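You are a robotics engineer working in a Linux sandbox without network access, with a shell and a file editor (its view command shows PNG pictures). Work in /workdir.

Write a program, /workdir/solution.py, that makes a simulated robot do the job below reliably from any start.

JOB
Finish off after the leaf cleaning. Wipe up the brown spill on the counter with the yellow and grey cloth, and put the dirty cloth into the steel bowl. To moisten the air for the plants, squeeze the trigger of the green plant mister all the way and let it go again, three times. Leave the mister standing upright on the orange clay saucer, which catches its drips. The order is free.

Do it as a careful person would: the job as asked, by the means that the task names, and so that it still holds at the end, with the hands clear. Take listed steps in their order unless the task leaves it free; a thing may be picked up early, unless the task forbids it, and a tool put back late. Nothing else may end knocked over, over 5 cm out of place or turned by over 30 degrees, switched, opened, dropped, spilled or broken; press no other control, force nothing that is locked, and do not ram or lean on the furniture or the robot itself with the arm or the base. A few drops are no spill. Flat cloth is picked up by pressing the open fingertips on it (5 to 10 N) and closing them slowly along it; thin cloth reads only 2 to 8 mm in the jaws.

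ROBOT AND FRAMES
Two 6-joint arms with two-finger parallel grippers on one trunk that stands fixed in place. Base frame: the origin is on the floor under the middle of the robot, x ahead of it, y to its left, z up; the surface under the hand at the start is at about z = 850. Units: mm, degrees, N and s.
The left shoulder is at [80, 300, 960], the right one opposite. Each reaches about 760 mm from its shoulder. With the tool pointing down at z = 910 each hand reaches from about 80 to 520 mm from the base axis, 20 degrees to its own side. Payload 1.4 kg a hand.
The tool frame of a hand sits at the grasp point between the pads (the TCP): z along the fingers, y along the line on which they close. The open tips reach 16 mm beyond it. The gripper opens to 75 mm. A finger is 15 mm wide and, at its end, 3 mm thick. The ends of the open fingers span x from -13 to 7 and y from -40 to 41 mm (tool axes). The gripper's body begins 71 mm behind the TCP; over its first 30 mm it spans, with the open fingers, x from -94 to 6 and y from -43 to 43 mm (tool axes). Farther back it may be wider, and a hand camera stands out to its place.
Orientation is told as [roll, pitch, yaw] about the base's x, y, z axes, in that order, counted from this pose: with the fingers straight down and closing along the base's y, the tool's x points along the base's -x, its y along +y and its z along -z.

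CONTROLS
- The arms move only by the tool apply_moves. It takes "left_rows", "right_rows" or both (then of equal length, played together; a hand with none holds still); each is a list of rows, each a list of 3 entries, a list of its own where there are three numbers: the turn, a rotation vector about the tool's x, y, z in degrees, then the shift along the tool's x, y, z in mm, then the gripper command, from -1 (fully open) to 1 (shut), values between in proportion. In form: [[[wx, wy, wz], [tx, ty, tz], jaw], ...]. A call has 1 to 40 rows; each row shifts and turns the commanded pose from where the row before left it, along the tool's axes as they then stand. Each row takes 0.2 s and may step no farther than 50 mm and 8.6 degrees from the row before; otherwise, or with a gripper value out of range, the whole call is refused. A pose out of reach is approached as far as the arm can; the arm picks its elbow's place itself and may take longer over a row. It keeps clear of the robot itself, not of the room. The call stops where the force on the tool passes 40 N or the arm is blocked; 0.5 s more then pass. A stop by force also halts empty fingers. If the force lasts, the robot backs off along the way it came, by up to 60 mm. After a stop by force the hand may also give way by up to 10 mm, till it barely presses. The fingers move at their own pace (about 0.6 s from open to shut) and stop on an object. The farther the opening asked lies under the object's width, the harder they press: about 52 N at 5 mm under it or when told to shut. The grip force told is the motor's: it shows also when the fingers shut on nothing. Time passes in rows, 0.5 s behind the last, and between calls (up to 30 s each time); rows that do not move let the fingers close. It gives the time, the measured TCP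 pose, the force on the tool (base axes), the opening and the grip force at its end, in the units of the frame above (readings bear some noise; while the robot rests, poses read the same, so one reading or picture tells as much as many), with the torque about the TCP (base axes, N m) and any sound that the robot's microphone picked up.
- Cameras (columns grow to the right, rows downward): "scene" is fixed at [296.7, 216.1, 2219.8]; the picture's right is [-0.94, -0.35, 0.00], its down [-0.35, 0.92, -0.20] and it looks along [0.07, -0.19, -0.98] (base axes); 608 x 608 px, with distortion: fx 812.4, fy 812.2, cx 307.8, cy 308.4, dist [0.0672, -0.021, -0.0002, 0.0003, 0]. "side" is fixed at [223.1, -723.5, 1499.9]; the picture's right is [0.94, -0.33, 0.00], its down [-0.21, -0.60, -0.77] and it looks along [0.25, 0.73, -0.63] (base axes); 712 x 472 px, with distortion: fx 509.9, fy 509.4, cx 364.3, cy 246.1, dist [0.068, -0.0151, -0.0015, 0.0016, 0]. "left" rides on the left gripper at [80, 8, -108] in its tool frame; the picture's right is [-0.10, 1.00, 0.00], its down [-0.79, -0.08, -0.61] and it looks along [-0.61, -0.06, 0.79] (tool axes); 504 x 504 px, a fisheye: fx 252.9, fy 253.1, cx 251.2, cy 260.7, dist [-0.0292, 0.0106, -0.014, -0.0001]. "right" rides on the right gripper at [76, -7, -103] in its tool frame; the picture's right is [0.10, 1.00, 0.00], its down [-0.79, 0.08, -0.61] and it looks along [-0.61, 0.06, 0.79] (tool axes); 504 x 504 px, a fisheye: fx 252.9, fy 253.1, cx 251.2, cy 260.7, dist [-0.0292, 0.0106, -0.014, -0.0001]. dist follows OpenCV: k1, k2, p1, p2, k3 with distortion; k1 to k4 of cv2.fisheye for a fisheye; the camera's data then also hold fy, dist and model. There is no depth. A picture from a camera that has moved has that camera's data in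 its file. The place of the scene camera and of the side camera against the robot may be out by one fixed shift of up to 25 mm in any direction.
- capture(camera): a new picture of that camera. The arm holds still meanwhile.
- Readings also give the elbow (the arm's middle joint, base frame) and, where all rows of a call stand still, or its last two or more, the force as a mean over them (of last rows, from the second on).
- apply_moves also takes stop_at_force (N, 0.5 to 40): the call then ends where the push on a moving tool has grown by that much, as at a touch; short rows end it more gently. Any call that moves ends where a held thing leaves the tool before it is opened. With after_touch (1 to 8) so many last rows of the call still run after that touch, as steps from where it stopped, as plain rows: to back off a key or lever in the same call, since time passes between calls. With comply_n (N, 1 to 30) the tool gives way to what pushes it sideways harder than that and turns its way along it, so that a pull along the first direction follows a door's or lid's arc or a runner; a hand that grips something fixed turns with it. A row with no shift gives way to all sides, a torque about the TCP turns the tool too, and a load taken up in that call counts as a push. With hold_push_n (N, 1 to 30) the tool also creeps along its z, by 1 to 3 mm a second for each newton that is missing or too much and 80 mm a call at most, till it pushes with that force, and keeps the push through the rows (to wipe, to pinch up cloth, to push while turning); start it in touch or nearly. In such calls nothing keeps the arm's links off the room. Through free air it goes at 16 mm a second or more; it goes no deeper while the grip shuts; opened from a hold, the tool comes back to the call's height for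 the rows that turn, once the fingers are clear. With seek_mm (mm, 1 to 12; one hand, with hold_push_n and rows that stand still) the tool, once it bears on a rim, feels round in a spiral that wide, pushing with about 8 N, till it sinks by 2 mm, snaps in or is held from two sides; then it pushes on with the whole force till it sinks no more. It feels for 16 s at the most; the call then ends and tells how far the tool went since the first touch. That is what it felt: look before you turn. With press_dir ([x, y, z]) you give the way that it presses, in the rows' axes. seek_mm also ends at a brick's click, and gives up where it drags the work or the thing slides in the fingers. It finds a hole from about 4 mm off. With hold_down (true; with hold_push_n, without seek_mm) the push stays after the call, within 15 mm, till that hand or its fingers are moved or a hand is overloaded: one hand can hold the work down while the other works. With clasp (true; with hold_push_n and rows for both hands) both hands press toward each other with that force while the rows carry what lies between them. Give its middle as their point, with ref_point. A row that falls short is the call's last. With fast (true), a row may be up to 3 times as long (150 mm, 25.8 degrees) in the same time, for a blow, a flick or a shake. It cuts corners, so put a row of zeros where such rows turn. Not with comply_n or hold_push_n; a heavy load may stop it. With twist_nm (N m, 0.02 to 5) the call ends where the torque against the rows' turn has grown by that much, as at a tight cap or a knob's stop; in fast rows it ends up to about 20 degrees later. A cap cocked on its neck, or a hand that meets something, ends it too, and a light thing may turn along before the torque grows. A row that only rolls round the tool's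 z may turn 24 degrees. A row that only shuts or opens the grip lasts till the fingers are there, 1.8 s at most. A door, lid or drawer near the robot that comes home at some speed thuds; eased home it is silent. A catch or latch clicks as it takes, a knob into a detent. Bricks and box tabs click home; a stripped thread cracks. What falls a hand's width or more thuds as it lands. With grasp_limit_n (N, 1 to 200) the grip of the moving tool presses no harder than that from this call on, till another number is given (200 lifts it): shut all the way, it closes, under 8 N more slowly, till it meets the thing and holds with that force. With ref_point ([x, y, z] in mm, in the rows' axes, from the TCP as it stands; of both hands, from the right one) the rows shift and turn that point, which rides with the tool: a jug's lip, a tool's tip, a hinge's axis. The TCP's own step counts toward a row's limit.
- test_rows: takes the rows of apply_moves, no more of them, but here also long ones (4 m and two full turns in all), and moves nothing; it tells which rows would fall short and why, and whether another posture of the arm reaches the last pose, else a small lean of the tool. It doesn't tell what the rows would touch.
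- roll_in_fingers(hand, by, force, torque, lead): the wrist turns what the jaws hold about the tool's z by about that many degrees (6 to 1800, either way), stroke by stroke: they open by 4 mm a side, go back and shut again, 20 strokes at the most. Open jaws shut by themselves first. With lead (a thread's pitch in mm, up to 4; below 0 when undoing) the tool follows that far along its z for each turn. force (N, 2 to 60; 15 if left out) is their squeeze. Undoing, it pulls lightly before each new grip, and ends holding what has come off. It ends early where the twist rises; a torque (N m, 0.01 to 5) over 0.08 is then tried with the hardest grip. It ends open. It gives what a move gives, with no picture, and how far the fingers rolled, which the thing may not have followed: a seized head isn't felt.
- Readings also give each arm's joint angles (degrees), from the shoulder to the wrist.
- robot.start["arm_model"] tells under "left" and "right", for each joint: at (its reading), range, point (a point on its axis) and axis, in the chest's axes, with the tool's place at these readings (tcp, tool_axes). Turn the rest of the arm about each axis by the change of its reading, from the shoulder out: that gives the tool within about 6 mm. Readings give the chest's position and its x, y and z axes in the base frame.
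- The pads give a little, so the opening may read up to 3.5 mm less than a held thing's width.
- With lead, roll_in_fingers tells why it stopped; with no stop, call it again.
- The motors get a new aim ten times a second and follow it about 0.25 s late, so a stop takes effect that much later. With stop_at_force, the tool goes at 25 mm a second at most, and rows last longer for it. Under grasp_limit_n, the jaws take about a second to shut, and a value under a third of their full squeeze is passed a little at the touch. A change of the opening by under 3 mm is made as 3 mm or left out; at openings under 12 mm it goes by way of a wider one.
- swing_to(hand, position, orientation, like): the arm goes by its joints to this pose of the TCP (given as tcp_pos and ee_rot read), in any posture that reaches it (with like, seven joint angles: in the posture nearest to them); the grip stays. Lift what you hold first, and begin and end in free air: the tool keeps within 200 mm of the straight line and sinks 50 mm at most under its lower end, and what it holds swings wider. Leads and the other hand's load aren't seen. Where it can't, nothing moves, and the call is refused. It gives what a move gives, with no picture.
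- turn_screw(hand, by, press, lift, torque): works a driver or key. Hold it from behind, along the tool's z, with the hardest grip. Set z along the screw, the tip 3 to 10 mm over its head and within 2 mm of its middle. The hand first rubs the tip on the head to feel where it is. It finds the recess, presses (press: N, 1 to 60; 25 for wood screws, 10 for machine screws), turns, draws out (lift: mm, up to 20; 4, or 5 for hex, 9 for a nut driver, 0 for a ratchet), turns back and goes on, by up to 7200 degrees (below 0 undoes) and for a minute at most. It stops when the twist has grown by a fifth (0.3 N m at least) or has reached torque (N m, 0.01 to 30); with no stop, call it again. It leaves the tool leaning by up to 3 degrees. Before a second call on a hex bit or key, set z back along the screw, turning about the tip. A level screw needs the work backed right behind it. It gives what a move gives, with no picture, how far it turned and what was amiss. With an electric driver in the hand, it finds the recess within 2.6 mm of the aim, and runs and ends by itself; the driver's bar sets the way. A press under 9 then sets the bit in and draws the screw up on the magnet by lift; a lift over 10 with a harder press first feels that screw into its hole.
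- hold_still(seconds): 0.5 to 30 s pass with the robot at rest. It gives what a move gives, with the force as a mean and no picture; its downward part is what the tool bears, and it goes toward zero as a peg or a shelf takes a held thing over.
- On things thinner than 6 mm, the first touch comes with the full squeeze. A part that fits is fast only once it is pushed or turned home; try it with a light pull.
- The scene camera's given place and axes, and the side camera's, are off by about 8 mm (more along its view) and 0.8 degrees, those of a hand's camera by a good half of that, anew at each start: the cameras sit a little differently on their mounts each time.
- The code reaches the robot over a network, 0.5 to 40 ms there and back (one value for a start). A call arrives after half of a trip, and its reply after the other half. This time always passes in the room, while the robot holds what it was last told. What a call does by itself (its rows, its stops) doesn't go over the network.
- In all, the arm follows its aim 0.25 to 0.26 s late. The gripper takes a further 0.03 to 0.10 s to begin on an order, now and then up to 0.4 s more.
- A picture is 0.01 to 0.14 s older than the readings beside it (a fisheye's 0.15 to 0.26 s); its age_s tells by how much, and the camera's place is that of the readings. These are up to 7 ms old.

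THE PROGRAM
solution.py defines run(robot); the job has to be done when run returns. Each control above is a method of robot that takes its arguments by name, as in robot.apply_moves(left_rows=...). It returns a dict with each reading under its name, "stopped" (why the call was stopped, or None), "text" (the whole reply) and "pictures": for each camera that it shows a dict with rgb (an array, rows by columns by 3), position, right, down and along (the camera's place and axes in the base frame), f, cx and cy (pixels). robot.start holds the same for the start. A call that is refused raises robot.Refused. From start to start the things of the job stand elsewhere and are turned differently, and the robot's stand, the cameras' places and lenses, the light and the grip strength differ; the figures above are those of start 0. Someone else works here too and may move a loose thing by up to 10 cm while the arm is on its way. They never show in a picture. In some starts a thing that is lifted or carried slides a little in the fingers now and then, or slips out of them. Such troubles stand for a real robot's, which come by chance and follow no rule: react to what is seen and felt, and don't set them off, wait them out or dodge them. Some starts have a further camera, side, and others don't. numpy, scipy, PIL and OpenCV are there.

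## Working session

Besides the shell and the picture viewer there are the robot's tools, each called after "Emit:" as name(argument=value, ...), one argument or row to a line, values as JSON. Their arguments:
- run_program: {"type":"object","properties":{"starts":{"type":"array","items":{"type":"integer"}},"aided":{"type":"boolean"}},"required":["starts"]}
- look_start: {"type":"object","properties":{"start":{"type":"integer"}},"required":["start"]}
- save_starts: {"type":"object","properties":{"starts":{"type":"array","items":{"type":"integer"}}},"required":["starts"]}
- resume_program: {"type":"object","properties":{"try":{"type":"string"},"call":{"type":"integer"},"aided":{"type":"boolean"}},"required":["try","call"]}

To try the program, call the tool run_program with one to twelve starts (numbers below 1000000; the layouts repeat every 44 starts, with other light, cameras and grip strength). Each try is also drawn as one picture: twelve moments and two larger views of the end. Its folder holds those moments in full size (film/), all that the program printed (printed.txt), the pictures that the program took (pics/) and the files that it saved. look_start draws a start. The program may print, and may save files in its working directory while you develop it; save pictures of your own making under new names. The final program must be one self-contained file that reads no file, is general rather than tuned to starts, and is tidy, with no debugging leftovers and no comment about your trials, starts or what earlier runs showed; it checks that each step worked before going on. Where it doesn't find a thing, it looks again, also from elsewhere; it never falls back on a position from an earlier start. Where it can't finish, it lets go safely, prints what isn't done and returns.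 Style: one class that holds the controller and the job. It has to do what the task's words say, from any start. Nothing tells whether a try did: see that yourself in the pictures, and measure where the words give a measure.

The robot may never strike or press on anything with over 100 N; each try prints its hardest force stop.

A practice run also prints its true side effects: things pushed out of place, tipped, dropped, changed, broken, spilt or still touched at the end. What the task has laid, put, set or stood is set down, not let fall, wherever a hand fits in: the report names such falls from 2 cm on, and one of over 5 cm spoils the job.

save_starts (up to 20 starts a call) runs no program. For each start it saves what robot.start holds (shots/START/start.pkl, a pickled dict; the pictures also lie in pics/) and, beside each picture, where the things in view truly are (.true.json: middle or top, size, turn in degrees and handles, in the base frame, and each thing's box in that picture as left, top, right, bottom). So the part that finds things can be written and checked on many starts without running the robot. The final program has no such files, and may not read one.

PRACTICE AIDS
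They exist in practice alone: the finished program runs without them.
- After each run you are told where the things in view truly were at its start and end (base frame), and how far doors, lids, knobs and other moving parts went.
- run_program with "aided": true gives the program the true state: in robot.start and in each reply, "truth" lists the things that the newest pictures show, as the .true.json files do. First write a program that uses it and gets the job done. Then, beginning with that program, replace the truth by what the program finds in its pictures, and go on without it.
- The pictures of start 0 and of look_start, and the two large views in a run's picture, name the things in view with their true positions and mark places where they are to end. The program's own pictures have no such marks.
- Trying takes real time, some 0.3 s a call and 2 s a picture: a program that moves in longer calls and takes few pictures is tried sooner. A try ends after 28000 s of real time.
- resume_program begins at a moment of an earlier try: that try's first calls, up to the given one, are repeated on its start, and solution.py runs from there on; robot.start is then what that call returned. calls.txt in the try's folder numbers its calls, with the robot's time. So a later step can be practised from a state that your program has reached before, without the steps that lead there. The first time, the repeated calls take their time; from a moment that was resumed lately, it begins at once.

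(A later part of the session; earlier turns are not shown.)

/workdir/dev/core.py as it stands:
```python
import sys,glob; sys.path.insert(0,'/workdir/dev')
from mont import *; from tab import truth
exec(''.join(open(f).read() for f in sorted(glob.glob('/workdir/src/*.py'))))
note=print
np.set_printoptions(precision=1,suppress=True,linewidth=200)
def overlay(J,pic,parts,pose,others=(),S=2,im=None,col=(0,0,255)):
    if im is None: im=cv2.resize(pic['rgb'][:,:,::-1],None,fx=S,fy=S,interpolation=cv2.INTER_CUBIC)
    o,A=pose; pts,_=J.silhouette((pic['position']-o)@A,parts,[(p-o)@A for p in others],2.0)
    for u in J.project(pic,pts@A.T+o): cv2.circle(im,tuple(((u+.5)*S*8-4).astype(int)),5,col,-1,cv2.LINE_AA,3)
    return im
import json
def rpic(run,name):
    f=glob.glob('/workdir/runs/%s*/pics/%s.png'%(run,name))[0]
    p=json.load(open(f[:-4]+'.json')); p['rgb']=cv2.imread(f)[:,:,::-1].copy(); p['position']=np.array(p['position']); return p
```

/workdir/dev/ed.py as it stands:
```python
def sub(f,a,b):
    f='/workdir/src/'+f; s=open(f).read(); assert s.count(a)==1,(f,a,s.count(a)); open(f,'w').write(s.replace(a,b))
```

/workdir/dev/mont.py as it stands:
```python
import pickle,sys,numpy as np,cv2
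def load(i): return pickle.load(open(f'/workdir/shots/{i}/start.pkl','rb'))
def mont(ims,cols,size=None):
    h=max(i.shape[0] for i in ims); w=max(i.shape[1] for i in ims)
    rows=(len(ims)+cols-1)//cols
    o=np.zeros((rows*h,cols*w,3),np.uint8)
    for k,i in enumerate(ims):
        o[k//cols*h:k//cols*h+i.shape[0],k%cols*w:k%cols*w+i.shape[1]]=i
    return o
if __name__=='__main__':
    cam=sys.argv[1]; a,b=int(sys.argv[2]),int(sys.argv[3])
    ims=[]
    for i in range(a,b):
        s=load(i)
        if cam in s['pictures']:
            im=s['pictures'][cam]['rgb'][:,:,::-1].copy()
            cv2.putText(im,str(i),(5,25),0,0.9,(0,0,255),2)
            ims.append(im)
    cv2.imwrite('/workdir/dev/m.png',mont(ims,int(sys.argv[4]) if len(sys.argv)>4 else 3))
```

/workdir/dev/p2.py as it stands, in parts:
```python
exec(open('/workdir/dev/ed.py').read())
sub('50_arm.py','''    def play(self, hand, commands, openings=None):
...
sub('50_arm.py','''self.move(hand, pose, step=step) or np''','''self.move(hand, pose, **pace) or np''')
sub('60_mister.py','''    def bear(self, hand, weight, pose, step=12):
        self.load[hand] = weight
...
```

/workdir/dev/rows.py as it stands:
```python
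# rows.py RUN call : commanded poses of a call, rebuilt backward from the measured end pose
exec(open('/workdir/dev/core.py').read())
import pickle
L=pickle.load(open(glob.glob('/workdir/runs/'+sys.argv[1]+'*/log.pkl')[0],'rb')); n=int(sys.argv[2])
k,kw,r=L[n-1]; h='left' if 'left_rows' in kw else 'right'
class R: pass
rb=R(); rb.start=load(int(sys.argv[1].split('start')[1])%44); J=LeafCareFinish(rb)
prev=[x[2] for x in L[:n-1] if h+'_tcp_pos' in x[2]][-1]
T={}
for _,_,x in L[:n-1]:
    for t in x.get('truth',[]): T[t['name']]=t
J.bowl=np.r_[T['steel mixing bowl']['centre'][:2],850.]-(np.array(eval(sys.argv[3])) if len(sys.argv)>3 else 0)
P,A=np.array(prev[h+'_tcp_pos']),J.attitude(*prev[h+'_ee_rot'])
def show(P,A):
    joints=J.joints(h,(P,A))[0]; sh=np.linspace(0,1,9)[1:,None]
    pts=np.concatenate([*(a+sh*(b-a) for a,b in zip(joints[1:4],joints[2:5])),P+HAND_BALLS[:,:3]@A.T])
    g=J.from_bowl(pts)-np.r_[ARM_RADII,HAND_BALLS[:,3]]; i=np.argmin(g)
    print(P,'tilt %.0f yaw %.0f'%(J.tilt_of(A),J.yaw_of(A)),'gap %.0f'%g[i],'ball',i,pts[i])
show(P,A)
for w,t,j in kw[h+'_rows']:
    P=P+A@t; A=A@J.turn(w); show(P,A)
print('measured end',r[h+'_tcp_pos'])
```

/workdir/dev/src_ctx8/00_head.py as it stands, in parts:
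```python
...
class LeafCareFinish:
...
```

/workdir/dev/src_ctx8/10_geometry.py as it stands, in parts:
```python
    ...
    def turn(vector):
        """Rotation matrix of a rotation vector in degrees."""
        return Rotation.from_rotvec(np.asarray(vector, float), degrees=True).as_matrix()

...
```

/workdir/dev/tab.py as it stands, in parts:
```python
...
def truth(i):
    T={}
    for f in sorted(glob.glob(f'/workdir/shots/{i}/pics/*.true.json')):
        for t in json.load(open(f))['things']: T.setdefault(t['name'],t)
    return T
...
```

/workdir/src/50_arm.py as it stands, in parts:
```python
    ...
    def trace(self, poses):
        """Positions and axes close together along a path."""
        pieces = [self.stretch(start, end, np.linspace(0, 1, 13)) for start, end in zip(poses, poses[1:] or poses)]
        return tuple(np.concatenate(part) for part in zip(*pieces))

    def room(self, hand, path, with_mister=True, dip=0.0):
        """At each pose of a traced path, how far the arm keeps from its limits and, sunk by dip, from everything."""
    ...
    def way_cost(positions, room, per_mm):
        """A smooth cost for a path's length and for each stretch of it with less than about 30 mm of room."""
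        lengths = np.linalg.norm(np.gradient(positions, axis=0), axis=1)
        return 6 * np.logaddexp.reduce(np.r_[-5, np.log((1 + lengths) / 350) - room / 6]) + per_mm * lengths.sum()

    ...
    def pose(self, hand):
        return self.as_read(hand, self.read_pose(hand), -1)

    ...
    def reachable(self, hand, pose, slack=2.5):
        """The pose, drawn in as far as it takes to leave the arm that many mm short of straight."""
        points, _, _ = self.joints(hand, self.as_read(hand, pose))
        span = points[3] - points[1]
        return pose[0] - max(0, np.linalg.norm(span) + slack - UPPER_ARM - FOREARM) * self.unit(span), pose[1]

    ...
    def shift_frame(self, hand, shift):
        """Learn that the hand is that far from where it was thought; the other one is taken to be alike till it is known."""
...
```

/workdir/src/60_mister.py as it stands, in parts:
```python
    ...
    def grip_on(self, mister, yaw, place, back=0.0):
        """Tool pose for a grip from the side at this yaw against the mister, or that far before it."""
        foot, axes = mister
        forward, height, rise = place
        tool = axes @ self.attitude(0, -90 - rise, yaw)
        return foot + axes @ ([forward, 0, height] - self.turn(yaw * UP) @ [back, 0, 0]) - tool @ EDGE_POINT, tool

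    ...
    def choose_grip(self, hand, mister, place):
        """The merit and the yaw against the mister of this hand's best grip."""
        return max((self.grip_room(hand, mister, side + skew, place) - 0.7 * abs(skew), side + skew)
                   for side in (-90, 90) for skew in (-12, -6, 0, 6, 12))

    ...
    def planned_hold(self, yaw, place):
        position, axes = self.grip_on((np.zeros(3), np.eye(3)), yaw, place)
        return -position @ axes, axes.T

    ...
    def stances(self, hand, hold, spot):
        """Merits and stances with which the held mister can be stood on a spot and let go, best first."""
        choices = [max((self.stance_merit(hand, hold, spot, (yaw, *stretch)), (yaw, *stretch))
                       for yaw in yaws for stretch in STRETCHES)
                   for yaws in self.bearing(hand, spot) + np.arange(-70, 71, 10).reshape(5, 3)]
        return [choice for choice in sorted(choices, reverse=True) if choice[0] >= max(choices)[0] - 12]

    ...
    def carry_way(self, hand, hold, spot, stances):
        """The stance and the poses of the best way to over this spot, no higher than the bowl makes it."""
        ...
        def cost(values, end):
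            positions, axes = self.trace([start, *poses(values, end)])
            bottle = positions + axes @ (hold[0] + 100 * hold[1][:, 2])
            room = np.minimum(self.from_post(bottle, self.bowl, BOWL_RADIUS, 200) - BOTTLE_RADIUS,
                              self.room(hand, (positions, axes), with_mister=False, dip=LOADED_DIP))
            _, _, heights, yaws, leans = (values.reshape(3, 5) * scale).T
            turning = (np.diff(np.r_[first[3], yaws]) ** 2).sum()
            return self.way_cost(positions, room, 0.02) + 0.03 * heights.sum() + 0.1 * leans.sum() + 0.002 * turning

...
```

```bash
cd /workdir && python dev/rows.py 031_start129 84 "[-30,-8,0]"; python dev/rows.py 031_start129 86 "[-30,-8,0]"; ls runs/031_start129/pics | sed -n 30,60p | tr '\n' ' '; cat dev/show.py; python dev/lg.py 031_start129 bowl 1
```

```text
[ 728.6   44.  1030.6] tilt 88 yaw 12 gap 59 ball 24 [620.7  20.7 953.9]
[ 722.1   31.  1029.7] tilt 91 yaw 11 gap 48 ball 24 [617.4   9.4 948.3]
[ 714.3   18.  1041.8] tilt 94 yaw 10 gap 36 ball 24 [614.6  -1.7 953.8]
[ 722.4    4.  1053.2] tilt 94 yaw 10 gap 24 ball 24 [622.1 -15.6 965.8]
[ 730.4   -9.9 1064.6] tilt 94 yaw 10 gap 15 ball 24 [629.7 -29.5 977.9]
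[ 738.5  -23.8 1076. ] tilt 93 yaw 10 gap 9 ball 24 [637.2 -43.4 989.9]
[ 747.8  -38.4 1082.8] tilt 92 yaw 10 gap 8 ball 24 [645.2 -58.3 998.3]
measured end [736.3, -38.3, 1119.4]
[ 736.3  -38.3 1119.4] tilt 97 yaw 10 gap 35 ball 24 [ 640.5  -53.8 1026.5]
[ 739.2  -45.3 1127.3] tilt 97 yaw 10 gap 40 ball 24 [ 643.4  -60.6 1034.2]
[ 742.1  -52.3 1135.2] tilt 97 yaw 10 gap 46 ball 24 [ 646.4  -67.5 1042. ]
[ 749.4  -66.7 1146.3] tilt 97 yaw 10 gap 56 ball 24 [ 653.2  -81.9 1053.7]
[ 755.1  -85.2 1146.2] tilt 98 yaw 10 gap 53 ball 24 [ 660.4 -101.7 1052.2]
[ 760.7 -103.6 1146. ] tilt 99 yaw 11 gap 52 ball 24 [ 667.6 -121.5 1050.7]
[ 764.5 -113.1 1141.9] tilt 99 yaw 11 gap 48 ball 24 [ 671.8 -131.8 1046.4]
[ 768.2 -122.6 1137.9] tilt 99 yaw 12 gap 43 ball 24 [ 676.  -142.1 1042.1]
measured end [773.1, -127.2, 1112.0]
034_left.png 038_left.json 038_left.png 043_left.json 043_left.png 048_left.json 048_left.png 051_scene.json 051_scene.png 053_scene.json 053_scene.png 054_scene.json 054_scene.png 056_scene.json 056_scene.png 058_scene.json 058_scene.png 060_scene.json 060_scene.png 062_scene.json 062_scene.png 064_right.json 064_right.png 068_right.json 068_right.png 072_right.json 072_right.png 073_scene.json 073_scene.png 080_right.json 080_right.png import sys,glob,cv2,numpy as np
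sys.path.insert(0,'/workdir/dev')
from mont import mont
# show.py rundir cam [cols] [first] [last] [scale]
d=glob.glob('/workdir/runs/'+sys.argv[1]+'*')[0]
fs=sorted(glob.glob(d+'/pics/*'+sys.argv[2]+'.png'))
a=sys.argv[3:]
cols=int(a[0]) if a else 3
if len(a)>2: fs=fs[int(a[1]):int(a[2])]
sc=float(a[3]) if len(a)>3 else 1
ims=[]
for f in fs:
    im=cv2.resize(cv2.imread(f),None,fx=sc,fy=sc,interpolation=cv2.INTER_CUBIC if sc>1 else cv2.INTER_AREA); cv2.putText(im,f.split('/')[-1][:-4],(5,20),0,0.6,(0,0,255),2); ims.append(im)
cv2.imwrite('/workdir/dev/m.png',mont(ims,cols))
1 None [ 526. -189.  912.] 0
84 91.6 [ 532. -199.  913.] 1
86 93.7 [ 537. -203.  913.] 0
104 111.2 [ 532. -203.  912.] 0
```

```bash
cd /workdir && cat dev/plan.py; grep -h "carry_way" runs/02[78]_*/notes.txt runs/031_*/notes.txt | cut -c1-200 | head -50
```

```text
exec(open('/workdir/dev/core.py').read())
import time
class R: pass
note=lambda *a:None
for i in (map(int,sys.argv[1:]) if sys.argv[1:] else range(44)):
    s=load(i); r=R(); r.start=s; J=LeafCareFinish(r); T=truth(i); t=time.time()
    c=lambda n:np.r_[T[n]['centre'][:2],850.]
    p=s['pictures']['scene']; J.refresh(p,'cloth','spill')
    J.bowl,J.saucer,J.mister=c('steel mixing bowl'),c('plant saucer'),(c('plant mister'),J.turn(90*UP))
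    tr=J.choose_grip(LEFT,J.mister,TRIGGER_GRIP)[0]
    h,yaw,pl,st=J.plan_placing(0); out=''
    if st:
        J.mister=(st[0],J.held_at(J.planned_hold(yaw,pl),st[0],st[1][0])[1]@J.planned_hold(yaw,pl)[1]); out='stage %s %s'%(st[0][:2],st[1][0]); h,yaw,pl,st=J.plan_placing(4)
    hold=J.planned_hold(yaw,pl); spot=J.saucer+8*UP; P=J.grip_on(J.mister,yaw,pl); J.pose=lambda hand:(P[0]+45*UP,P[1])
    sts=J.stances(h,hold,spot); stance,way=J.carry_way(h,hold,spot,sts); m=J.room(h,J.trace([J.pose(h),*way]),False).min()
    print(i,'trig %.0f'%tr,h,yaw,pl[2],'take %.0f'%J.choose_grip(h,J.mister,pl)[0],'leave %.0f'%sts[0][0],'carry %.0f'%m,np.array(stance).round(),'h',[round((w[0]+w[1]@hold[0])[2]-850) for w in way],'bowl %.0f'%J.bowl_way(RIGHT)[0],out,st or '','%.0fs'%(time.time()-t))
#77 carry_way right -> ((1.4 5 3) ([ 656.3   32.3 1049.4]/[-3.2 95.1  3.8] [ 700.9  -53.9 1049.4]/[-4.3 95.1  4.8] [ 739.3 -132.3 1049.4]/[-5.5 95.   5.9] [ 765.3 -150.8 1040.8]/[-0.7 92.1  1.5]))
#75 carry_way right -> ((44.6 -3 0) ([ 666.1   46.9 1050.9]/[-6.5 90.4  7.1] [ 729.5  -88.3 1050.9]/[-10.1  90.2  10.7] [ 745.5 -156.  1050.9]/[-14.   89.8  14.6] [ 687.8 -224.9 1042.9]/[-34.7  85.7  
#86 carry_way right -> ((-25.7 -3 0) ([ 663.2   -7.3 1050.9]/[-1.1 90.4  1.3] [ 669.   -60.7 1050.9]/[-0.3 90.4  0.5] [ 671.1  -80.  1050.9]/[ 0.3 90.4 -0.1] [ 675.2 -156.  1042.9]/[ 20.3  88.7 -20. ]
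#71 carry_way right -> ((17.0 -3 0) ([ 684.9   33.6 1051. ]/[ 0.7 90.5 -0.2] [ 710.7  -69.8 1051. ]/[ 1.3 90.5 -0.8] [ 732.2 -174.5 1051. ]/[ 1.6 90.5 -1.1] [ 735.  -202.5 1043. ]/[-13.2  89.8  13.6])
#74 carry_way right -> ((3.4 -3 0) ([ 664.5   36.  1051.5]/[-2.8 88.9  4.8] [ 704.5  -91.4 1051.5]/[-2.4 88.9  4.5] [ 738.1 -219.8 1051.5]/[-2.3 88.9  4.4] [ 744.3 -244.6 1043.5]/[-1.6 88.9  3.7]))
#79 carry_way right -> ((-3.8 7 6) ([ 687.5   10.  1050.3]/[-4.2 95.6  3.7] [ 747.9  -96.1 1050.3]/[-5.8 95.6  5.2] [ 787.2 -211.  1050.3]/[-7.9 95.4  7.1] [ 808.4 -218.5 1044.4]/[ 2.9 89.6 -3. ]))
#69 carry_way right -> ((0.8 5 3) ([ 700.2   37.8 1048.7]/[-5.5 90.6  5.4] [ 750.8  -42.5 1048.7]/[-5.6 90.6  5.6] [ 793.9 -132.3 1048.7]/[-6.4 90.5  6.3] [ 807.1 -143.6 1042.3]/[-0.6 87.7  0.6]))
#77 carry_way right -> ((1.2 10 9) ([ 687.1   26.8 1048.7]/[-4.8 95.   4.3] [ 731.   -59.2 1048.7]/[-9.5 94.7  8.6] [ 781.2 -148.1 1048.7]/[-14.3  94.2  13. ] [ 804.8 -147.8 1044.1]/[-0.9 86.   0.9]))
#74 carry_way right -> ((42.5 -3 0) ([ 700.5  -29.5 1050.6]/[-3.8 89.2  3.7] [ 765.9  -99.2 1096.8]/[-9.5 88.9  9.5] [ 802.2 -234.9 1051.1]/[-11.5  87.8  11.7] [ 761.4 -256.3 1042.5]/[-33.   84.7  33.
#72 carry_way right -> ((36.7 7 6) ([ 664.5   22.  1049.3]/[ 3.6 94.7 -2.6] [ 685.3  -15.6 1071.4]/[ 14.5  93.9 -12.6] [ 699.5 -150.1 1091.6]/[ 19.2  93.2 -17. ] [ 777.5 -202.3 1040.6]/[-28.   85.5  2
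#73 carry_way left -> ((0 0 0) ([ 699.9   97.4 1051.4]/[-2.3 90.1  2. ] [ 699.1   97.  1051.4]/[-2.  90.1  1.7] [ 698.8   96.8 1051.4]/[-2.2 90.1  1.9] [ 681.6   89.8 1043.4]/[-0.2 90.2 -0.2]))
#123 carry_way right -> ((27.2 -3 0) ([ 680.1   80.9 1051.8]/[-8.8 89.3  9.5] [ 768.1  -35.3 1054.7]/[-7.2 81.9  9. ] [ 797.3 -141.1 1054.5]/[-5.3 82.9  6.8] [ 784.9 -195.6 1041.4]/[-21.1  88.7  21.6]
#79 carry_way right -> ((44.0 10 9) ([ 662.9   84.  1051.8]/[-9.3 93.4  8.1] [ 741.6   11.1 1053.6]/[-12.6  88.5  12.2] [ 780.8  -73.5 1054.1]/[-19.3  85.5  19.7] [ 766.3 -133.9 1045.1]/[-33.1  81.2  
#77 carry_way right -> ((-36.9 5 3) ([ 666.5  -46.1 1048.5]/[ 9.1 94.9 -8.4] [ 708.3 -136.2 1048.5]/[ 20.5  93.6 -18.8] [ 732.8 -217.2 1050. ]/[ 29.2  88.5 -28.3] [ 750.9 -265.6 1040.2]/[ 29.6  88.7 -
#92 carry_way right -> ((-15.7 5 3) ([ 669.8  -60.9 1051.2]/[ 0.6 89.6 -0.8] [ 740.9 -131.7 1051.2]/[ 4.1 89.5 -4.3] [ 762.5 -156.4 1051.2]/[ 7.1 89.4 -7.3] [ 796.2 -235.  1042.7]/[ 11.8  86.  -12.7])
#88 carry_way left -> ((0 0 0) ([ 707.9   45.5 1048. ]/[ 0.5 90.   0.2] [ 696.3   38.1 1048. ]/[ 0.6 90.   0.2] [ 695.1   37.4 1048. ]/[ 0.6 90.   0.2] [ 681.7   30.  1040. ]/[ 0.4 90.   0.4]))
#135 carry_way right -> ((28.4 13 12) ([ 689.3   10.5 1049.4]/[-2.3 94.9  3.3] [ 755.4  -49.5 1052.7]/[-2.6 82.5  4.3] [ 788.2 -139.2 1054.6]/[-7.4 81.4  9.9] [ 777.2 -191.1 1042.3]/[-20.1  81.9  23.8
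#81 carry_way left -> ((0 0 0) ([ 672.9  108.1 1052.4]/[ 1.  90.2 -0.7] [ 670.3  105.8 1052.4]/[ 1.2 90.2 -1. ] [ 669.1  104.8 1052.4]/[ 1.3 90.2 -1.1] [ 650.9   89.7 1044.4]/[ 0.1 90.2  0.1]))
#132 carry_way right -> ((30.9 -3 0) ([ 673.6   78.9 1050.8]/[-4.7 90.6  5. ] [ 742.6   -5.2 1053.3]/[-7.3 85.2  8.2] [ 775.6  -96.5 1053.3]/[-10.1  85.1  11.3] [ 771.7 -140.4 1042.7]/[-24.2  88.4  24
#80 carry_way right -> ((46.2 -3 0) ([ 709.3  -32.7 1050.4]/[-2.9 90.3  2.5] [ 732.1  -82.4 1050.4]/[-4.1 90.3  3.7] [ 757.1 -156.3 1050.4]/[-5.8 90.2  5.4] [ 718.  -221.7 1042.4]/[-36.4  84.9  35.8])
#85 carry_way right -> ((46.3 -3 0) ([ 747.8 -123.7 1050.1]/[-4.5 90.3  4.2] [ 748.6 -126.1 1050.1]/[-6.4 90.2  6. ] [ 757.  -154.4 1050.1]/[-8.6 90.1  8.2] [ 717.8 -221.9 1042.1]/[-36.5  84.9  35.9])
#90 carry_way right -> ((46.3 -3 0) ([ 753.8 -163.7 1049.7]/[-6.4 90.7  6.1] [ 754.4 -165.4 1049.7]/[-9.3 90.5  8.9] [ 754.4 -168.2 1049.7]/[-11.7  90.3  11.3] [ 718.1 -221.7 1041.7]/[-36.7  85.4  35.
#95 carry_way right -> ((34.4 -3 0) ([ 754.5 -168.1 1049.7]/[-14.7  90.2  14.3] [ 754.6 -172.2 1049.7]/[-17.4  89.8  16.9] [ 752.3 -191.8 1049.7]/[-19.8  89.5  19.3] [ 717.5 -241.9 1041.7]/[-27.3  88.
#82 carry_way right -> ((26.9 5 3) ([ 696.8   34.6 1053. ]/[-3.5 89.3  3.4] [ 790.6  -43.  1053. ]/[-7.4 89.1  7.3] [ 822.5 -123.9 1055.7]/[-6.6 83.6  7.2] [ 815.8 -197.3 1044.8]/[-20.3  84.6  21.5]))
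#66 carry_way left -> ((0 0 0) ([ 699.    71.8 1064.2]/[ 5.  87.1  3.7] [ 697.1   70.6 1064.2]/[ 5.1 87.1  3.5] [ 696.    70.  1064.2]/[ 5.2 87.1  3.4] [ 681.7   60.5 1056.2]/[ 4.3 87.2  4.3]))
#117 carry_way right -> ((27.2 -3 0) ([ 714.    49.1 1050.5]/[-10.3  89.4  10.4] [ 781.5  -55.6 1053.1]/[-9.5 83.8 10.7] [ 802.7 -172.9 1053.7]/[-10.3  81.4  12. ] [ 794.5 -208.1 1040.7]/[-21.2  88.  
#77 carry_way right -> ((43.9 7 6) ([ 674.4   67.9 1049. ]/[-12.5  94.1  11.4] [ 742.4   -7.7 1050.3]/[-14.   91.1  13.4] [ 781.4  -78.5 1052.2]/[-12.4  81.6  14.1] [ 765.7 -143.4 1041.6]/[-33.9  84. 
#77 carry_way right -> ((43.8 5 3) ([ 687.7  -24.5 1050. ]/[-6.5 94.1  7.2] [ 730.3 -108.1 1127. ]/[-10.8  93.8  11.2] [ 768.7 -282.3 1115.8]/[-13.4  89.8  14.5] [ 749.6 -252.2 1041.5]/[-34.1  86.6  3
#83 carry_way right -> ((18.8 10 9) ([ 678.8   20.4 1066. ]/[-6.8 83.   9.5] [ 720.5  -67.9 1132.1]/[-6.1 85.6  8.4] [ 768.2 -216.7 1127.6]/[-9.7 79.5 13.4] [ 777.2 -184.8 1046.6]/[-12.4  79.6  16.5])
#82 carry_way left -> ((0 0 0) ([ 704.    77.4 1050.1]/[-5.2 89.8  5.7] [ 701.8   75.6 1050.1]/[-5.  89.8  5.6] [ 700.8   74.8 1050.1]/[-4.9 89.8  5.5] [ 681.5   60.  1042.1]/[ 0.3 89.9  0.3]))
#130 carry_way right -> ((30.1 2 0) ([ 705.8   43.8 1050.6]/[-3.3 89.6  3.5] [ 769.2  -32.  1052.7]/[-3.8 85.5  4.3] [ 807.5 -125.3 1053.3]/[-5.7 83.8  6.4] [ 806.7 -174.7 1041. ]/[-23.4  87.4  23.7])
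#90 carry_way right -> ((8.5 10 9) ([ 700.8   14.5 1051. ]/[-8.7 87.6  8.3] [ 754.3  -68.1 1052.3]/[-5.5 84.4  5.4] [ 787.7 -161.6 1055. ]/[-6.9 79.3  7.5] [ 787.1 -187.9 1043.9]/[-6.3 80.6  6.7]))
```

```bash
cd /workdir && cat > dev/plan2.py <<'E'
exec(open('/workdir/dev/core.py').read())
import time
class R: pass
note=lambda *a:None
W=float(sys.argv[1]); 
plain=LeafCareFinish.way_cost
for i,off in [(41,-30),(41,-20),(41,0),(37,-10),(37,0),(33,-10),(33,0),(20,0),(25,0),(35,-10),(36,-10),(28,0),(42,0),(0,0),(3,0)]:
    s=load(i); r=R(); r.start=s; J=LeafCareFinish(r); T=truth(i); t=time.time()
    c=lambda n:np.r_[T[n]['centre'][:2],850.]
    J.shift_frame(RIGHT,np.array([off,0,0.]))
    J.bowl,J.saucer,J.mister=c('steel mixing bowl'),c('plant saucer'),(c('plant mister'),J.turn(90*UP))
    h=RIGHT; pl=COLLAR_GRIPS[0]; yaw=J.choose_grip(h,J.mister,pl)[1]
    hold=J.planned_hold(yaw,pl); spot=J.saucer+8*UP; P=J.grip_on(J.mister,yaw,pl); P=J.reachable(h,(P[0]+45*UP,P[1])); J.pose=lambda hand:P
    sts=J.stances(h,hold,spot); out=[]
    for w in (1,W):
        J.way_cost=lambda p,room,per:w*plain(p,room,per/w)
        stance,way=J.carry_way(h,hold,spot,sts); m=J.room(h,J.trace([J.pose(h),*way]),False,16).reshape(4,13)
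        out.append('%s room %s %2.0f h %s'%(np.array(stance).round(),m.min(1).round(),m[-1,-1],[round((w[0]+w[1]@hold[0])[2]-850) for w in way]))
    print(i,off,*out,sep=' | ')
E
python dev/plan2.py 3
```

```text
41 | -30 | [ 9. 10.  9.] room [ 3. 13. 13.  8.]  8 h [92, 132, 125, 48] | [ 9. 10.  9.] room [ 3. 29. 22.  8.]  8 h [132, 130, 136, 48]
41 | -20 | [19. 10.  9.] room [ 3. 23. 16. 16.] 23 h [56, 57, 59, 49] | [19. 10.  9.] room [ 3. 23. 18. 18.] 23 h [56, 59, 60, 49]
41 | 0 | [19.  7.  6.] room [ 3. 32. 29. 29.] 31 h [53, 57, 57, 48] | [19.  7.  6.] room [ 3. 35. 29. 29.] 31 h [53, 57, 59, 48]
37 | -10 | [34. -3.  0.] room [73. 42. 33. 25.] 25 h [53, 54, 57, 42] | [34. -3.  0.] room [73. 41. 33. 25.] 25 h [53, 53, 59, 42]
37 | 0 | [44.  5.  3.] room [73. 43. 38. 30.] 30 h [53, 53, 56, 46] | [44.  5.  3.] room [73. 54. 36. 30.] 30 h [53, 53, 58, 46]
33 | -10 | [27.  7.  6.] room [ 45.  23.  -5. -19.] 25 h [53, 55, 102, 47] | [27.  7.  6.] room [ 50.  11.   5. -19.] 25 h [53, 114, 86, 47]
33 | 0 | [27.  5.  3.] room [ 66.  32.  -4. -18.] 26 h [53, 66, 101, 45] | [27.  5.  3.] room [ 59.  18.   6. -19.] 26 h [53, 103, 105, 45]
20 | 0 | [43.  2.  0.] room [62. 30. 27. 20.] 26 h [72, 130, 126, 43] | [-37.  -3.   0.] room [73. 49. 27. 15.] 15 h [53, 53, 58, 42]
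25 | 0 | [46. -3.  0.] room [73. 56. 51. 38.] 51 h [53, 53, 53, 45] | [46. -3.  0.] room [73. 62. 53. 44.] 51 h [53, 53, 53, 45]
35 | -10 | [28. -3.  0.] room [ 3. 28. 25. 30.] 30 h [54, 58, 57, 43] | [28. -3.  0.] room [ 3. 30. 29. 30.] 30 h [55, 60, 66, 43]
36 | -10 | [34.  7.  6.] room [ 5. 33. 27. 26.] 30 h [53, 57, 57, 48] | [34.  7.  6.] room [ 5. 41. 26. 25.] 30 h [54, 57, 58, 48]
28 | 0 | [45. -3.  0.] room [73. 54. 50. 38.] 46 h [53, 53, 53, 45] | [55. -3.  0.] room [73. 62. 53. 44.] 52 h [53, 53, 53, 45]
42 | 0 | [31.  2.  0.] room [ 3. 31. 31. 30.] 30 h [53, 56, 56, 43] | [31.  2.  0.] room [ 3. 36. 33. 30.] 30 h [54, 57, 57, 43]
0 | 0 | [-12.  -3.   0.] room [20. 54. 58. 51.] 51 h [53, 53, 53, 45] | [-12.  -3.   0.] room [20. 59. 58. 51.] 51 h [53, 53, 53, 45]
3 | 0 | [24. -3.  0.] room [73. 59. 49. 51.] 51 h [53, 53, 53, 45] | [24. -3.  0.] room [73. 62. 55. 51.] 51 h [53, 53, 53, 45]
```

```bash
cd /workdir && cat > dev/p3.py <<'E'
exec(open('/workdir/dev/ed.py').read())
sub('60_mister.py','self.way_cost(positions, room, 0.02) + 0.03 * heights.sum() + 0.1 * leans.sum() + 0.002 * turning','self.way_cost(positions, room, 0.01) + 0.012 * heights.sum() + 0.04 * leans.sum() + 0.001 * turning')
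E
python dev/p3.py; sed -i 's/for w in (1,W)/for w in (1,)/' dev/plan2.py; python dev/plan2.py 1; sh dev/b.sh
```

```text
41 | -30 | [ 9. 10.  9.] room [ 3. 23. 21.  8.]  8 h [113, 133, 137, 48]
41 | -20 | [19. 10.  9.] room [ 3. 22. 17. 19.] 23 h [56, 56, 59, 49]
41 | 0 | [19.  7.  6.] room [ 3. 33. 30. 30.] 31 h [54, 57, 58, 48]
37 | -10 | [34. -3.  0.] room [73. 40. 35. 25.] 25 h [53, 55, 58, 42]
37 | 0 | [44.  5.  3.] room [73. 50. 39. 30.] 30 h [53, 54, 57, 46]
33 | -10 | [27.  7.  6.] room [ 49.   9.   6. -19.] 25 h [53, 98, 112, 47]
33 | 0 | [27.  5.  3.] room [ 63.  18.   8. -18.] 26 h [53, 99, 113, 45]
20 | 0 | [43.  2.  0.] room [73. 32. 21. 14.] 26 h [113, 130, 127, 43]
25 | 0 | [46. -3.  0.] room [73. 59. 53. 42.] 51 h [53, 53, 53, 45]
35 | -10 | [28. -3.  0.] room [ 3. 27. 26. 30.] 30 h [56, 58, 58, 43]
36 | -10 | [34.  7.  6.] room [ 5. 33. 28. 27.] 30 h [54, 56, 59, 48]
28 | 0 | [45. -3.  0.] room [73. 58. 52. 41.] 46 h [53, 53, 53, 45]
42 | 0 | [31.  2.  0.] room [ 3. 34. 34. 30.] 30 h [55, 57, 58, 43]
0 | 0 | [-12.  -3.   0.] room [20. 57. 57. 51.] 51 h [53, 53, 53, 45]
3 | 0 | [24. -3.  0.] room [73. 62. 53. 51.] 51 h [53, 53, 53, 45]
```

Emit:
run_program(
  starts=[113,129,157,165],
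  aided=true,
)

```text
start 113: the program ran to its end; ended at 887 s after 852 calls; force stops 0; side effects: none; picture: runs/034_start113/film.png
truly, at the start (base frame, mm): microfibre cloth middle [457.0, 190.0, 856.0], its own corners [[582.0, 112.0, 853.0], [598.0, 179.0, 858.0], [346.0, 129.0, 859.0], [323.0, 117.0, 854.0]], 57% lying open; steel mixing bowl middle [450.0, -220.0, 912.0], turned -90.0 degrees; trigger of the mister middle [660.0, 79.0, 1030.0], turned to -0.0 degrees (shut 0.0, open 20.0); plant mister middle [660.0, 40.0, 931.0], turned -90.0 degrees; plant saucer middle [708.0, -228.0, 864.0], turned 178.0 degrees; mid-height leaf at the front of the middle plant middle [543.0, 451.0, 1011.0], turned to 0.0 degrees (shut 0.0, open 55.0); wilted leaf middle [608.0, 420.0, 975.0], turned -90.0 degrees; largest low leaf at the front of the middle plant middle [560.0, 486.0, 988.0], turned to 0.0 degrees (shut 0.0, open 55.0); long leaf of the back plant middle [630.0, 280.0, 1054.0], turned to 0.4 degrees (shut 0.0, open 55.0); low leaf at the front right of the left plant middle [380.0, 609.0, 952.0], turned to 0.5 degrees (shut 0.0, open 55.0); dark leaf of the left plant middle [501.0, 563.0, 1040.0], turned to 0.8 degrees (shut 0.0, open 55.0); mid-height leaf at the front right of the middle p middle [624.0, 410.0, 1004.0], turned to 0.3 degrees (shut 0.0, open 55.0); stalk of the mid-height leaf at the front of the m middle [595.0, 479.0, 1003.0], turned to 0.1 degrees (shut 0.0, open -45.0); high leaf at the front of the middle plant middle [569.0, 521.0, 1029.0], turned to 0.1 degrees (shut 0.0, open 55.0); second largest low leaf at the front of the middle middle [578.0, 513.0, 982.0], turned to -0.0 degrees (shut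 0.0, open 55.0); stalk of the largest low leaf at the front of the  middle [602.0, 488.0, 979.0], turned to 0.0 degrees (shut 0.0, open -45.0)
truly, at the end (base frame, mm): microfibre cloth middle [436.0, -225.0, 887.0], its own corners [[394.0, -281.0, 886.0], [431.0, -269.0, 856.0], [391.0, -178.0, 877.0], [380.0, -243.0, 878.0]], 18% lying open; steel mixing bowl middle [450.0, -220.0, 912.0], turned -90.0 degrees; trigger of the mister middle [667.0, -217.0, 1038.0], turned to -0.0 degrees (shut 0.0, open 20.0); plant mister middle [691.0, -248.0, 939.0], turned -53.0 degrees; plant saucer middle [708.0, -228.0, 864.0], turned 178.0 degrees; mid-height leaf at the front of the middle plant middle [543.0, 451.0, 1011.0], turned to 0.0 degrees (shut 0.0, open 55.0); low leaf at the front right of the left plant middle [380.0, 609.0, 952.0], turned to 0.5 degrees (shut 0.0, open 55.0); wilted leaf middle [608.0, 420.0, 975.0], turned -90.0 degrees; mid-height leaf at the front right of the middle p middle [624.0, 410.0, 1004.0], turned to 0.3 degrees (shut 0.0, open 55.0); long leaf of the back plant middle [630.0, 280.0, 1054.0], turned to 0.4 degrees (shut 0.0, open 55.0); larger mid-height leaf at the front left of the ba middle [672.0, 370.0, 1028.0], turned to 0.1 degrees (shut 0.0, open 55.0); larger high leaf at the front left of the back pla middle [707.0, 383.0, 1074.0], turned to 0.0 degrees (shut 0.0, open 55.0); silver dragon alocasia in the purple pot middle [655.0, 485.0, 912.0], turned -90.0 degrees; stalk of the long leaf of the back plant middle [722.0, 287.0, 1033.0], turned to 0.1 degrees (shut 0.0, open -45.0); low leaf at the front of the back plant middle [718.0, 320.0, 951.0], turned to 0.0 degrees (shut 0.0, open 55.0); smaller high leaf at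 the front of the back plant middle [744.0, 312.0, 1122.0], turned to 0.3 degrees (shut 0.0, open 55.0)
truly, parts that move: trigger of the mister turns from 0 (shut) to 20 (open) degrees: -0 at the start, -0 to 20 on the way, -0 at the end; mid-height leaf at the front of the middle plant turns from 0 (shut) to 55 (open) degrees: 0 at the start, 0 to 0 on the way, 0 at the end; largest low leaf at the front of the middle plant turns from 0 (shut) to 55 (open) degrees: 0 at the start, 0 to 0 on the way, 0 at the end; long leaf of the back plant turns from 0 (shut) to 55 (open) degrees: 0.4 at the start, 0.4 to 0.4 on the way, 0.4 at the end; low leaf at the front right of the left plant turns from 0 (shut) to 55 (open) degrees: 0.5 at the start, 0.5 to 0.5 on the way, 0.5 at the end; dark leaf of the left plant turns from 0 (shut) to 55 (open) degrees: 0.8 at the start, 0.8 to 0.8 on the way, 0.8 at the end; mid-height leaf at the front right of the middle p turns from 0 (shut) to 55 (open) degrees: 0.3 at the start, 0.3 to 0.3 on the way, 0.3 at the end; stalk of the mid-height leaf at the front of the m turns from 0 (shut) to -45 (open) degrees: 0.1 at the start, 0.1 to 0.1 on the way, 0.1 at the end
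calls 852 t 886.6 cpu 72 clicks 3 stops [(82, 'stopped in row 1 (right hand):'), (84, 'stopped in row 1 (right hand):'), (87, 'stopped in row 1 (right hand):'), (90, 'stopped in row 1 (right hand):')] reach [] heard []

start 129: the program ran to its end; ended at 270 s after 212 calls; force stops 0; side effects: none; picture: runs/034_start129/film.png
truly, at the start (base frame, mm): microfibre cloth middle [507.0, 190.0, 856.0], its own corners [[632.0, 112.0, 853.0], [648.0, 179.0, 858.0], [396.0, 129.0, 859.0], [373.0, 117.0, 854.0]], 57% lying open; steel mixing bowl middle [526.0, -189.0, 912.0], turned -92.0 degrees; trigger of the mister middle [710.0, 79.0, 1030.0], turned to -0.0 degrees (shut 0.0, open 20.0); plant mister middle [710.0, 40.0, 931.0], turned -90.0 degrees; plant saucer middle [827.0, -181.0, 864.0], turned 72.0 degrees; mid-height leaf at the front of the middle plant middle [593.0, 451.0, 1011.0], turned to 0.0 degrees (shut 0.0, open 55.0); wilted leaf middle [658.0, 420.0, 975.0], turned -90.0 degrees; largest low leaf at the front of the middle plant middle [610.0, 486.0, 988.0], turned to 0.0 degrees (shut 0.0, open 55.0); low leaf at the front right of the left plant middle [430.0, 609.0, 952.0], turned to 0.5 degrees (shut 0.0, open 55.0); mid-height leaf at the front right of the middle p middle [674.0, 410.0, 1004.0], turned to 0.3 degrees (shut 0.0, open 55.0); stalk of the mid-height leaf at the front of the m middle [645.0, 479.0, 1003.0], turned to 0.1 degrees (shut 0.0, open -45.0); second largest low leaf at the front of the middle middle [628.0, 513.0, 982.0], turned to -0.0 degrees (shut 0.0, open 55.0); stalk of the largest low leaf at the front of the  middle [652.0, 488.0, 979.0], turned to 0.0 degrees (shut 0.0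, open -45.0); long leaf of the back plant middle [680.0, 280.0, 1054.0], turned to 0.4 degrees (shut 0.0, open 55.0); smallest low leaf at the front of the middle plant middle [671.0, 470.0, 984.0], turned to 0.0 degrees (shut 0.0, open 55.0); dark leaf of the left plant middle [551.0, 563.0, 1040.0], turned to 0.8 degrees (shut 0.0, open 55.0)
truly, at the end (base frame, mm): microfibre cloth middle [561.0, -181.0, 889.0], its own corners [[522.0, -205.0, 857.0], [546.0, -202.0, 859.0], [484.0, -148.0, 870.0], [489.0, -173.0, 857.0]], 21% lying open; steel mixing bowl middle [525.0, -190.0, 912.0], turned -94.0 degrees; trigger of the mister middle [794.0, -148.0, 1038.0], turned to -0.0 degrees (shut 0.0, open 20.0); plant mister middle [811.0, -183.0, 939.0], turned -65.0 degrees; plant saucer middle [827.0, -181.0, 864.0], turned 72.0 degrees; low leaf at the front right of the left plant middle [430.0, 609.0, 952.0], turned to 0.5 degrees (shut 0.0, open 55.0); mid-height leaf at the front of the middle plant middle [593.0, 451.0, 1011.0], turned to 0.0 degrees (shut 0.0, open 55.0); dark leaf of the left plant middle [551.0, 563.0, 1040.0], turned to 0.8 degrees (shut 0.0, open 55.0); mid-height leaf at the front right of the left pla middle [489.0, 631.0, 1027.0], turned to 0.0 degrees (shut 0.0, open 55.0); largest low leaf at the front of the middle plant middle [610.0, 486.0, 988.0], turned to 0.0 degrees (shut 0.0, open 55.0); smaller high leaf at the front of the left plant middle [436.0, 683.0, 1077.0], turned to 0.1 degrees (shut 0.0, open 55.0); high leaf at the front of the middle plant middle [619.0, 521.0, 1029.0], turned to 0.1 degrees (shut 0.0, open 55.0); wilted leaf middle [658.0, 420.0, 975.0], turned -90.0 degrees; stalk of the mid-height leaf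 at the front of the m middle [645.0, 479.0, 1003.0], turned to 0.1 degrees (shut 0.0, open -45.0); second largest low leaf at the front of the middle middle [628.0, 513.0, 982.0], turned to -0.0 degrees (shut 0.0, open 55.0); mid-height leaf at the front right of the middle p middle [674.0, 410.0, 1004.0], turned to 0.3 degrees (shut 0.0, open 55.0)
truly, parts that move: trigger of the mister turns from 0 (shut) to 20 (open) degrees: -0 at the start, -0 to 20 on the way, -0 at the end; mid-height leaf at the front of the middle plant turns from 0 (shut) to 55 (open) degrees: 0 at the start, 0 to 0 on the way, 0 at the end; largest low leaf at the front of the middle plant turns from 0 (shut) to 55 (open) degrees: 0 at the start, 0 to 0 on the way, 0 at the end; low leaf at the front right of the left plant turns from 0 (shut) to 55 (open) degrees: 0.5 at the start, 0.5 to 0.5 on the way, 0.5 at the end; mid-height leaf at the front right of the middle p turns from 0 (shut) to 55 (open) degrees: 0.3 at the start, 0.3 to 0.3 on the way, 0.3 at the end; stalk of the mid-height leaf at the front of the m turns from 0 (shut) to -45 (open) degrees: 0.1 at the start, 0.1 to 0.1 on the way, 0.1 at the end; second largest low leaf at the front of the middle turns from 0 (shut) to 55 (open) degrees: -0 at the start, -0 to -0 on the way, -0 at the end; stalk of the largest low leaf at the front of the  turns from 0 (shut) to -45 (open) degrees: 0 at the start, 0 to 0 on the way, 0 at the end
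calls 212 t 269.6 cpu 33 clicks 3 stops [] reach [] heard []

start 157: the program ran to its end; ended at 211 s after 171 calls; force stops 0; side effects: none; picture: runs/034_start157/film.png
truly, at the start (base frame, mm): microfibre cloth middle [457.0, 190.0, 856.0], its own corners [[582.0, 112.0, 853.0], [598.0, 179.0, 858.0], [346.0, 129.0, 859.0], [323.0, 117.0, 854.0]], 57% lying open; steel mixing bowl middle [450.0, -220.0, 912.0], turned -90.0 degrees; trigger of the mister middle [660.0, 79.0, 1030.0], turned to -0.0 degrees (shut 0.0, open 20.0); plant mister middle [660.0, 40.0, 931.0], turned -90.0 degrees; plant saucer middle [708.0, -228.0, 864.0], turned 178.0 degrees; mid-height leaf at the front of the middle plant middle [543.0, 451.0, 1011.0], turned to 0.0 degrees (shut 0.0, open 55.0); wilted leaf middle [608.0, 420.0, 975.0], turned -90.0 degrees; largest low leaf at the front of the middle plant middle [560.0, 486.0, 988.0], turned to 0.0 degrees (shut 0.0, open 55.0); long leaf of the back plant middle [630.0, 280.0, 1054.0], turned to 0.4 degrees (shut 0.0, open 55.0); dark leaf of the left plant middle [501.0, 563.0, 1040.0], turned to 0.8 degrees (shut 0.0, open 55.0); low leaf at the front right of the left plant middle [380.0, 609.0, 952.0], turned to 0.5 degrees (shut 0.0, open 55.0); mid-height leaf at the front right of the middle p middle [624.0, 410.0, 1004.0], turned to 0.3 degrees (shut 0.0, open 55.0); stalk of the mid-height leaf at the front of the m middle [595.0, 479.0, 1003.0], turned to 0.1 degrees (shut 0.0, open -45.0); high leaf at the front of the middle plant middle [569.0, 521.0, 1029.0], turned to 0.1 degrees (shut 0.0, open 55.0); second largest low leaf at the front of the middle middle [578.0, 513.0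, 982.0], turned to -0.0 degrees (shut 0.0, open 55.0); stalk of the largest low leaf at the front of the  middle [602.0, 488.0, 979.0], turned to 0.0 degrees (shut 0.0, open -45.0)
truly, at the end (base frame, mm): microfibre cloth middle [425.0, -218.0, 889.0], its own corners [[409.0, -269.0, 867.0], [450.0, -255.0, 859.0], [393.0, -249.0, 870.0], [401.0, -249.0, 862.0]], 15% lying open; steel mixing bowl middle [450.0, -220.0, 912.0], turned -90.0 degrees; trigger of the mister middle [689.0, -195.0, 1038.0], turned to -0.0 degrees (shut 0.0, open 20.0); plant mister middle [719.0, -221.0, 939.0], turned -41.0 degrees; plant saucer middle [708.0, -228.0, 864.0], turned 178.0 degrees; mid-height leaf at the front of the middle plant middle [543.0, 451.0, 1011.0], turned to 0.0 degrees (shut 0.0, open 55.0); dark leaf of the left plant middle [501.0, 563.0, 1040.0], turned to 0.8 degrees (shut 0.0, open 55.0); mid-height leaf at the front right of the left pla middle [439.0, 631.0, 1027.0], turned to 0.0 degrees (shut 0.0, open 55.0); high leaf at the front of the middle plant middle [569.0, 521.0, 1029.0], turned to 0.1 degrees (shut 0.0, open 55.0); wilted leaf middle [608.0, 420.0, 975.0], turned -90.0 degrees; stalk of the mid-height leaf at the front of the m middle [595.0, 479.0, 1003.0], turned to 0.1 degrees (shut 0.0, open -45.0); smaller high leaf at the front of the left plant middle [386.0, 683.0, 1077.0], turned to 0.1 degrees (shut 0.0, open 55.0); mid-height leaf at the front right of the middle p middle [624.0, 410.0, 1004.0], turned to 0.3 degrees (shut 0.0, open 55.0); long leaf of the back plant middle [630.0, 280.0, 1054.0], turned to 0.4 degrees (shut 0.0, open 55.0); stalk of the high leaf at the front of the middle  middle [609.0, 504.0, 1004.0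], turned to 0.0 degrees (shut 0.0, open -45.0); high leaf at the front right of the middle plant middle [635.0, 455.0, 1031.0], turned to 0.0 degrees (shut 0.0, open 55.0)
truly, parts that move: trigger of the mister turns from 0 (shut) to 20 (open) degrees: -0 at the start, -0 to 20 on the way, -0 at the end; mid-height leaf at the front of the middle plant turns from 0 (shut) to 55 (open) degrees: 0 at the start, 0 to 0 on the way, 0 at the end; largest low leaf at the front of the middle plant turns from 0 (shut) to 55 (open) degrees: 0 at the start, 0 to 0 on the way, 0 at the end; long leaf of the back plant turns from 0 (shut) to 55 (open) degrees: 0.4 at the start, 0.4 to 0.4 on the way, 0.4 at the end; dark leaf of the left plant turns from 0 (shut) to 55 (open) degrees: 0.8 at the start, 0.8 to 0.8 on the way, 0.8 at the end; low leaf at the front right of the left plant turns from 0 (shut) to 55 (open) degrees: 0.5 at the start, 0.5 to 0.5 on the way, 0.5 at the end; mid-height leaf at the front right of the middle p turns from 0 (shut) to 55 (open) degrees: 0.3 at the start, 0.3 to 0.3 on the way, 0.3 at the end; stalk of the mid-height leaf at the front of the m turns from 0 (shut) to -45 (open) degrees: 0.1 at the start, 0.1 to 0.1 on the way, 0.1 at the end
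calls 171 t 210.5 cpu 17 clicks 3 stops [(76, 'stopped in row 1 (right hand):'), (81, 'stopped in row 1 (right hand):')] reach [] heard []

start 165: the program ran to its end; ended at 198 s after 158 calls; force stops 0; side effects: none; picture: runs/034_start165/film.png
truly, at the start (base frame, mm): microfibre cloth middle [457.0, 190.0, 856.0], its own corners [[582.0, 112.0, 853.0], [598.0, 179.0, 858.0], [346.0, 129.0, 859.0], [323.0, 117.0, 854.0]], 57% lying open; steel mixing bowl middle [538.0, -197.0, 912.0], turned 95.0 degrees; trigger of the mister middle [660.0, 79.0, 1030.0], turned to -0.0 degrees (shut 0.0, open 20.0); plant mister middle [660.0, 40.0, 931.0], turned -90.0 degrees; plant saucer middle [817.0, -205.0, 864.0], turned 114.0 degrees; mid-height leaf at the front of the middle plant middle [543.0, 451.0, 1011.0], turned to 0.0 degrees (shut 0.0, open 55.0); wilted leaf middle [608.0, 420.0, 975.0], turned -90.0 degrees; largest low leaf at the front of the middle plant middle [560.0, 486.0, 988.0], turned to 0.0 degrees (shut 0.0, open 55.0); mid-height leaf at the front right of the middle p middle [624.0, 410.0, 1004.0], turned to 0.3 degrees (shut 0.0, open 55.0); long leaf of the back plant middle [630.0, 280.0, 1054.0], turned to 0.4 degrees (shut 0.0, open 55.0); stalk of the mid-height leaf at the front of the m middle [595.0, 479.0, 1003.0], turned to 0.1 degrees (shut 0.0, open -45.0); stalk of the largest low leaf at the front of the  middle [602.0, 488.0, 979.0], turned to 0.0 degrees (shut 0.0, open -45.0); second largest low leaf at the front of the middle middle [578.0, 513.0, 982.0], turned to -0.0 degrees (shut 0.0, open 55.0); smallest low leaf at the front of the middle plant middle [621.0, 470.0, 984.0], turned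 to 0.0 degrees (shut 0.0, open 55.0); stalk of the mid-height leaf at the front right of middle [635.0, 451.0, 989.0], turned to 0.0 degrees (shut 0.0, open -45.0); stalk of the smallest low leaf at the front of the middle [631.0, 478.0, 973.0], turned to -0.0 degrees (shut 0.0, open 45.0)
truly, at the end (base frame, mm): microfibre cloth middle [547.0, -198.0, 887.0], its own corners [[518.0, -256.0, 865.0], [580.0, -242.0, 866.0], [484.0, -165.0, 872.0], [476.0, -170.0, 871.0]], 17% lying open; steel mixing bowl middle [538.0, -197.0, 912.0], turned 95.0 degrees; trigger of the mister middle [778.0, -180.0, 1038.0], turned to -0.0 degrees (shut 0.0, open 20.0); plant mister middle [802.0, -210.0, 939.0], turned -52.0 degrees; plant saucer middle [817.0, -205.0, 864.0], turned 115.0 degrees; mid-height leaf at the front of the middle plant middle [543.0, 451.0, 1011.0], turned to 0.0 degrees (shut 0.0, open 55.0); dark leaf of the left plant middle [501.0, 563.0, 1040.0], turned to 0.8 degrees (shut 0.0, open 55.0); low leaf at the front right of the left plant middle [380.0, 609.0, 952.0], turned to 0.5 degrees (shut 0.0, open 55.0); largest low leaf at the front of the middle plant middle [560.0, 486.0, 988.0], turned to 0.0 degrees (shut 0.0, open 55.0); high leaf at the front of the middle plant middle [569.0, 521.0, 1029.0], turned to 0.1 degrees (shut 0.0, open 55.0); wilted leaf middle [608.0, 420.0, 975.0], turned -90.0 degrees; stalk of the mid-height leaf at the front of the m middle [595.0, 479.0, 1003.0], turned to 0.1 degrees (shut 0.0, open -45.0); second largest low leaf at the front of the middle middle [578.0, 513.0, 982.0], turned to -0.0 degrees (shut 0.0, open 55.0); mid-height leaf at the front right of the middle p middle [624.0, 410.0, 1004.0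], turned to 0.3 degrees (shut 0.0, open 55.0); long leaf of the back plant middle [630.0, 280.0, 1054.0], turned to 0.4 degrees (shut 0.0, open 55.0); stalk of the largest low leaf at the front of the  middle [602.0, 488.0, 979.0], turned to 0.0 degrees (shut 0.0, open -45.0)
truly, parts that move: trigger of the mister turns from 0 (shut) to 20 (open) degrees: -0 at the start, -0 to 20 on the way, -0 at the end; mid-height leaf at the front of the middle plant turns from 0 (shut) to 55 (open) degrees: 0 at the start, 0 to 0 on the way, 0 at the end; largest low leaf at the front of the middle plant turns from 0 (shut) to 55 (open) degrees: 0 at the start, 0 to 0 on the way, 0 at the end; mid-height leaf at the front right of the middle p turns from 0 (shut) to 55 (open) degrees: 0.3 at the start, 0.3 to 0.3 on the way, 0.3 at the end; long leaf of the back plant turns from 0 (shut) to 55 (open) degrees: 0.4 at the start, 0.4 to 0.4 on the way, 0.4 at the end; stalk of the mid-height leaf at the front of the m turns from 0 (shut) to -45 (open) degrees: 0.1 at the start, 0.1 to 0.1 on the way, 0.1 at the end; stalk of the largest low leaf at the front of the  turns from 0 (shut) to -45 (open) degrees: 0 at the start, 0 to 0 on the way, 0 at the end; second largest low leaf at the front of the middle turns from 0 (shut) to 55 (open) degrees: -0 at the start, -0 to -0 on the way, -0 at the end
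calls 158 t 197.6 cpu 16 clicks 3 stops [] reach [] heard []
```

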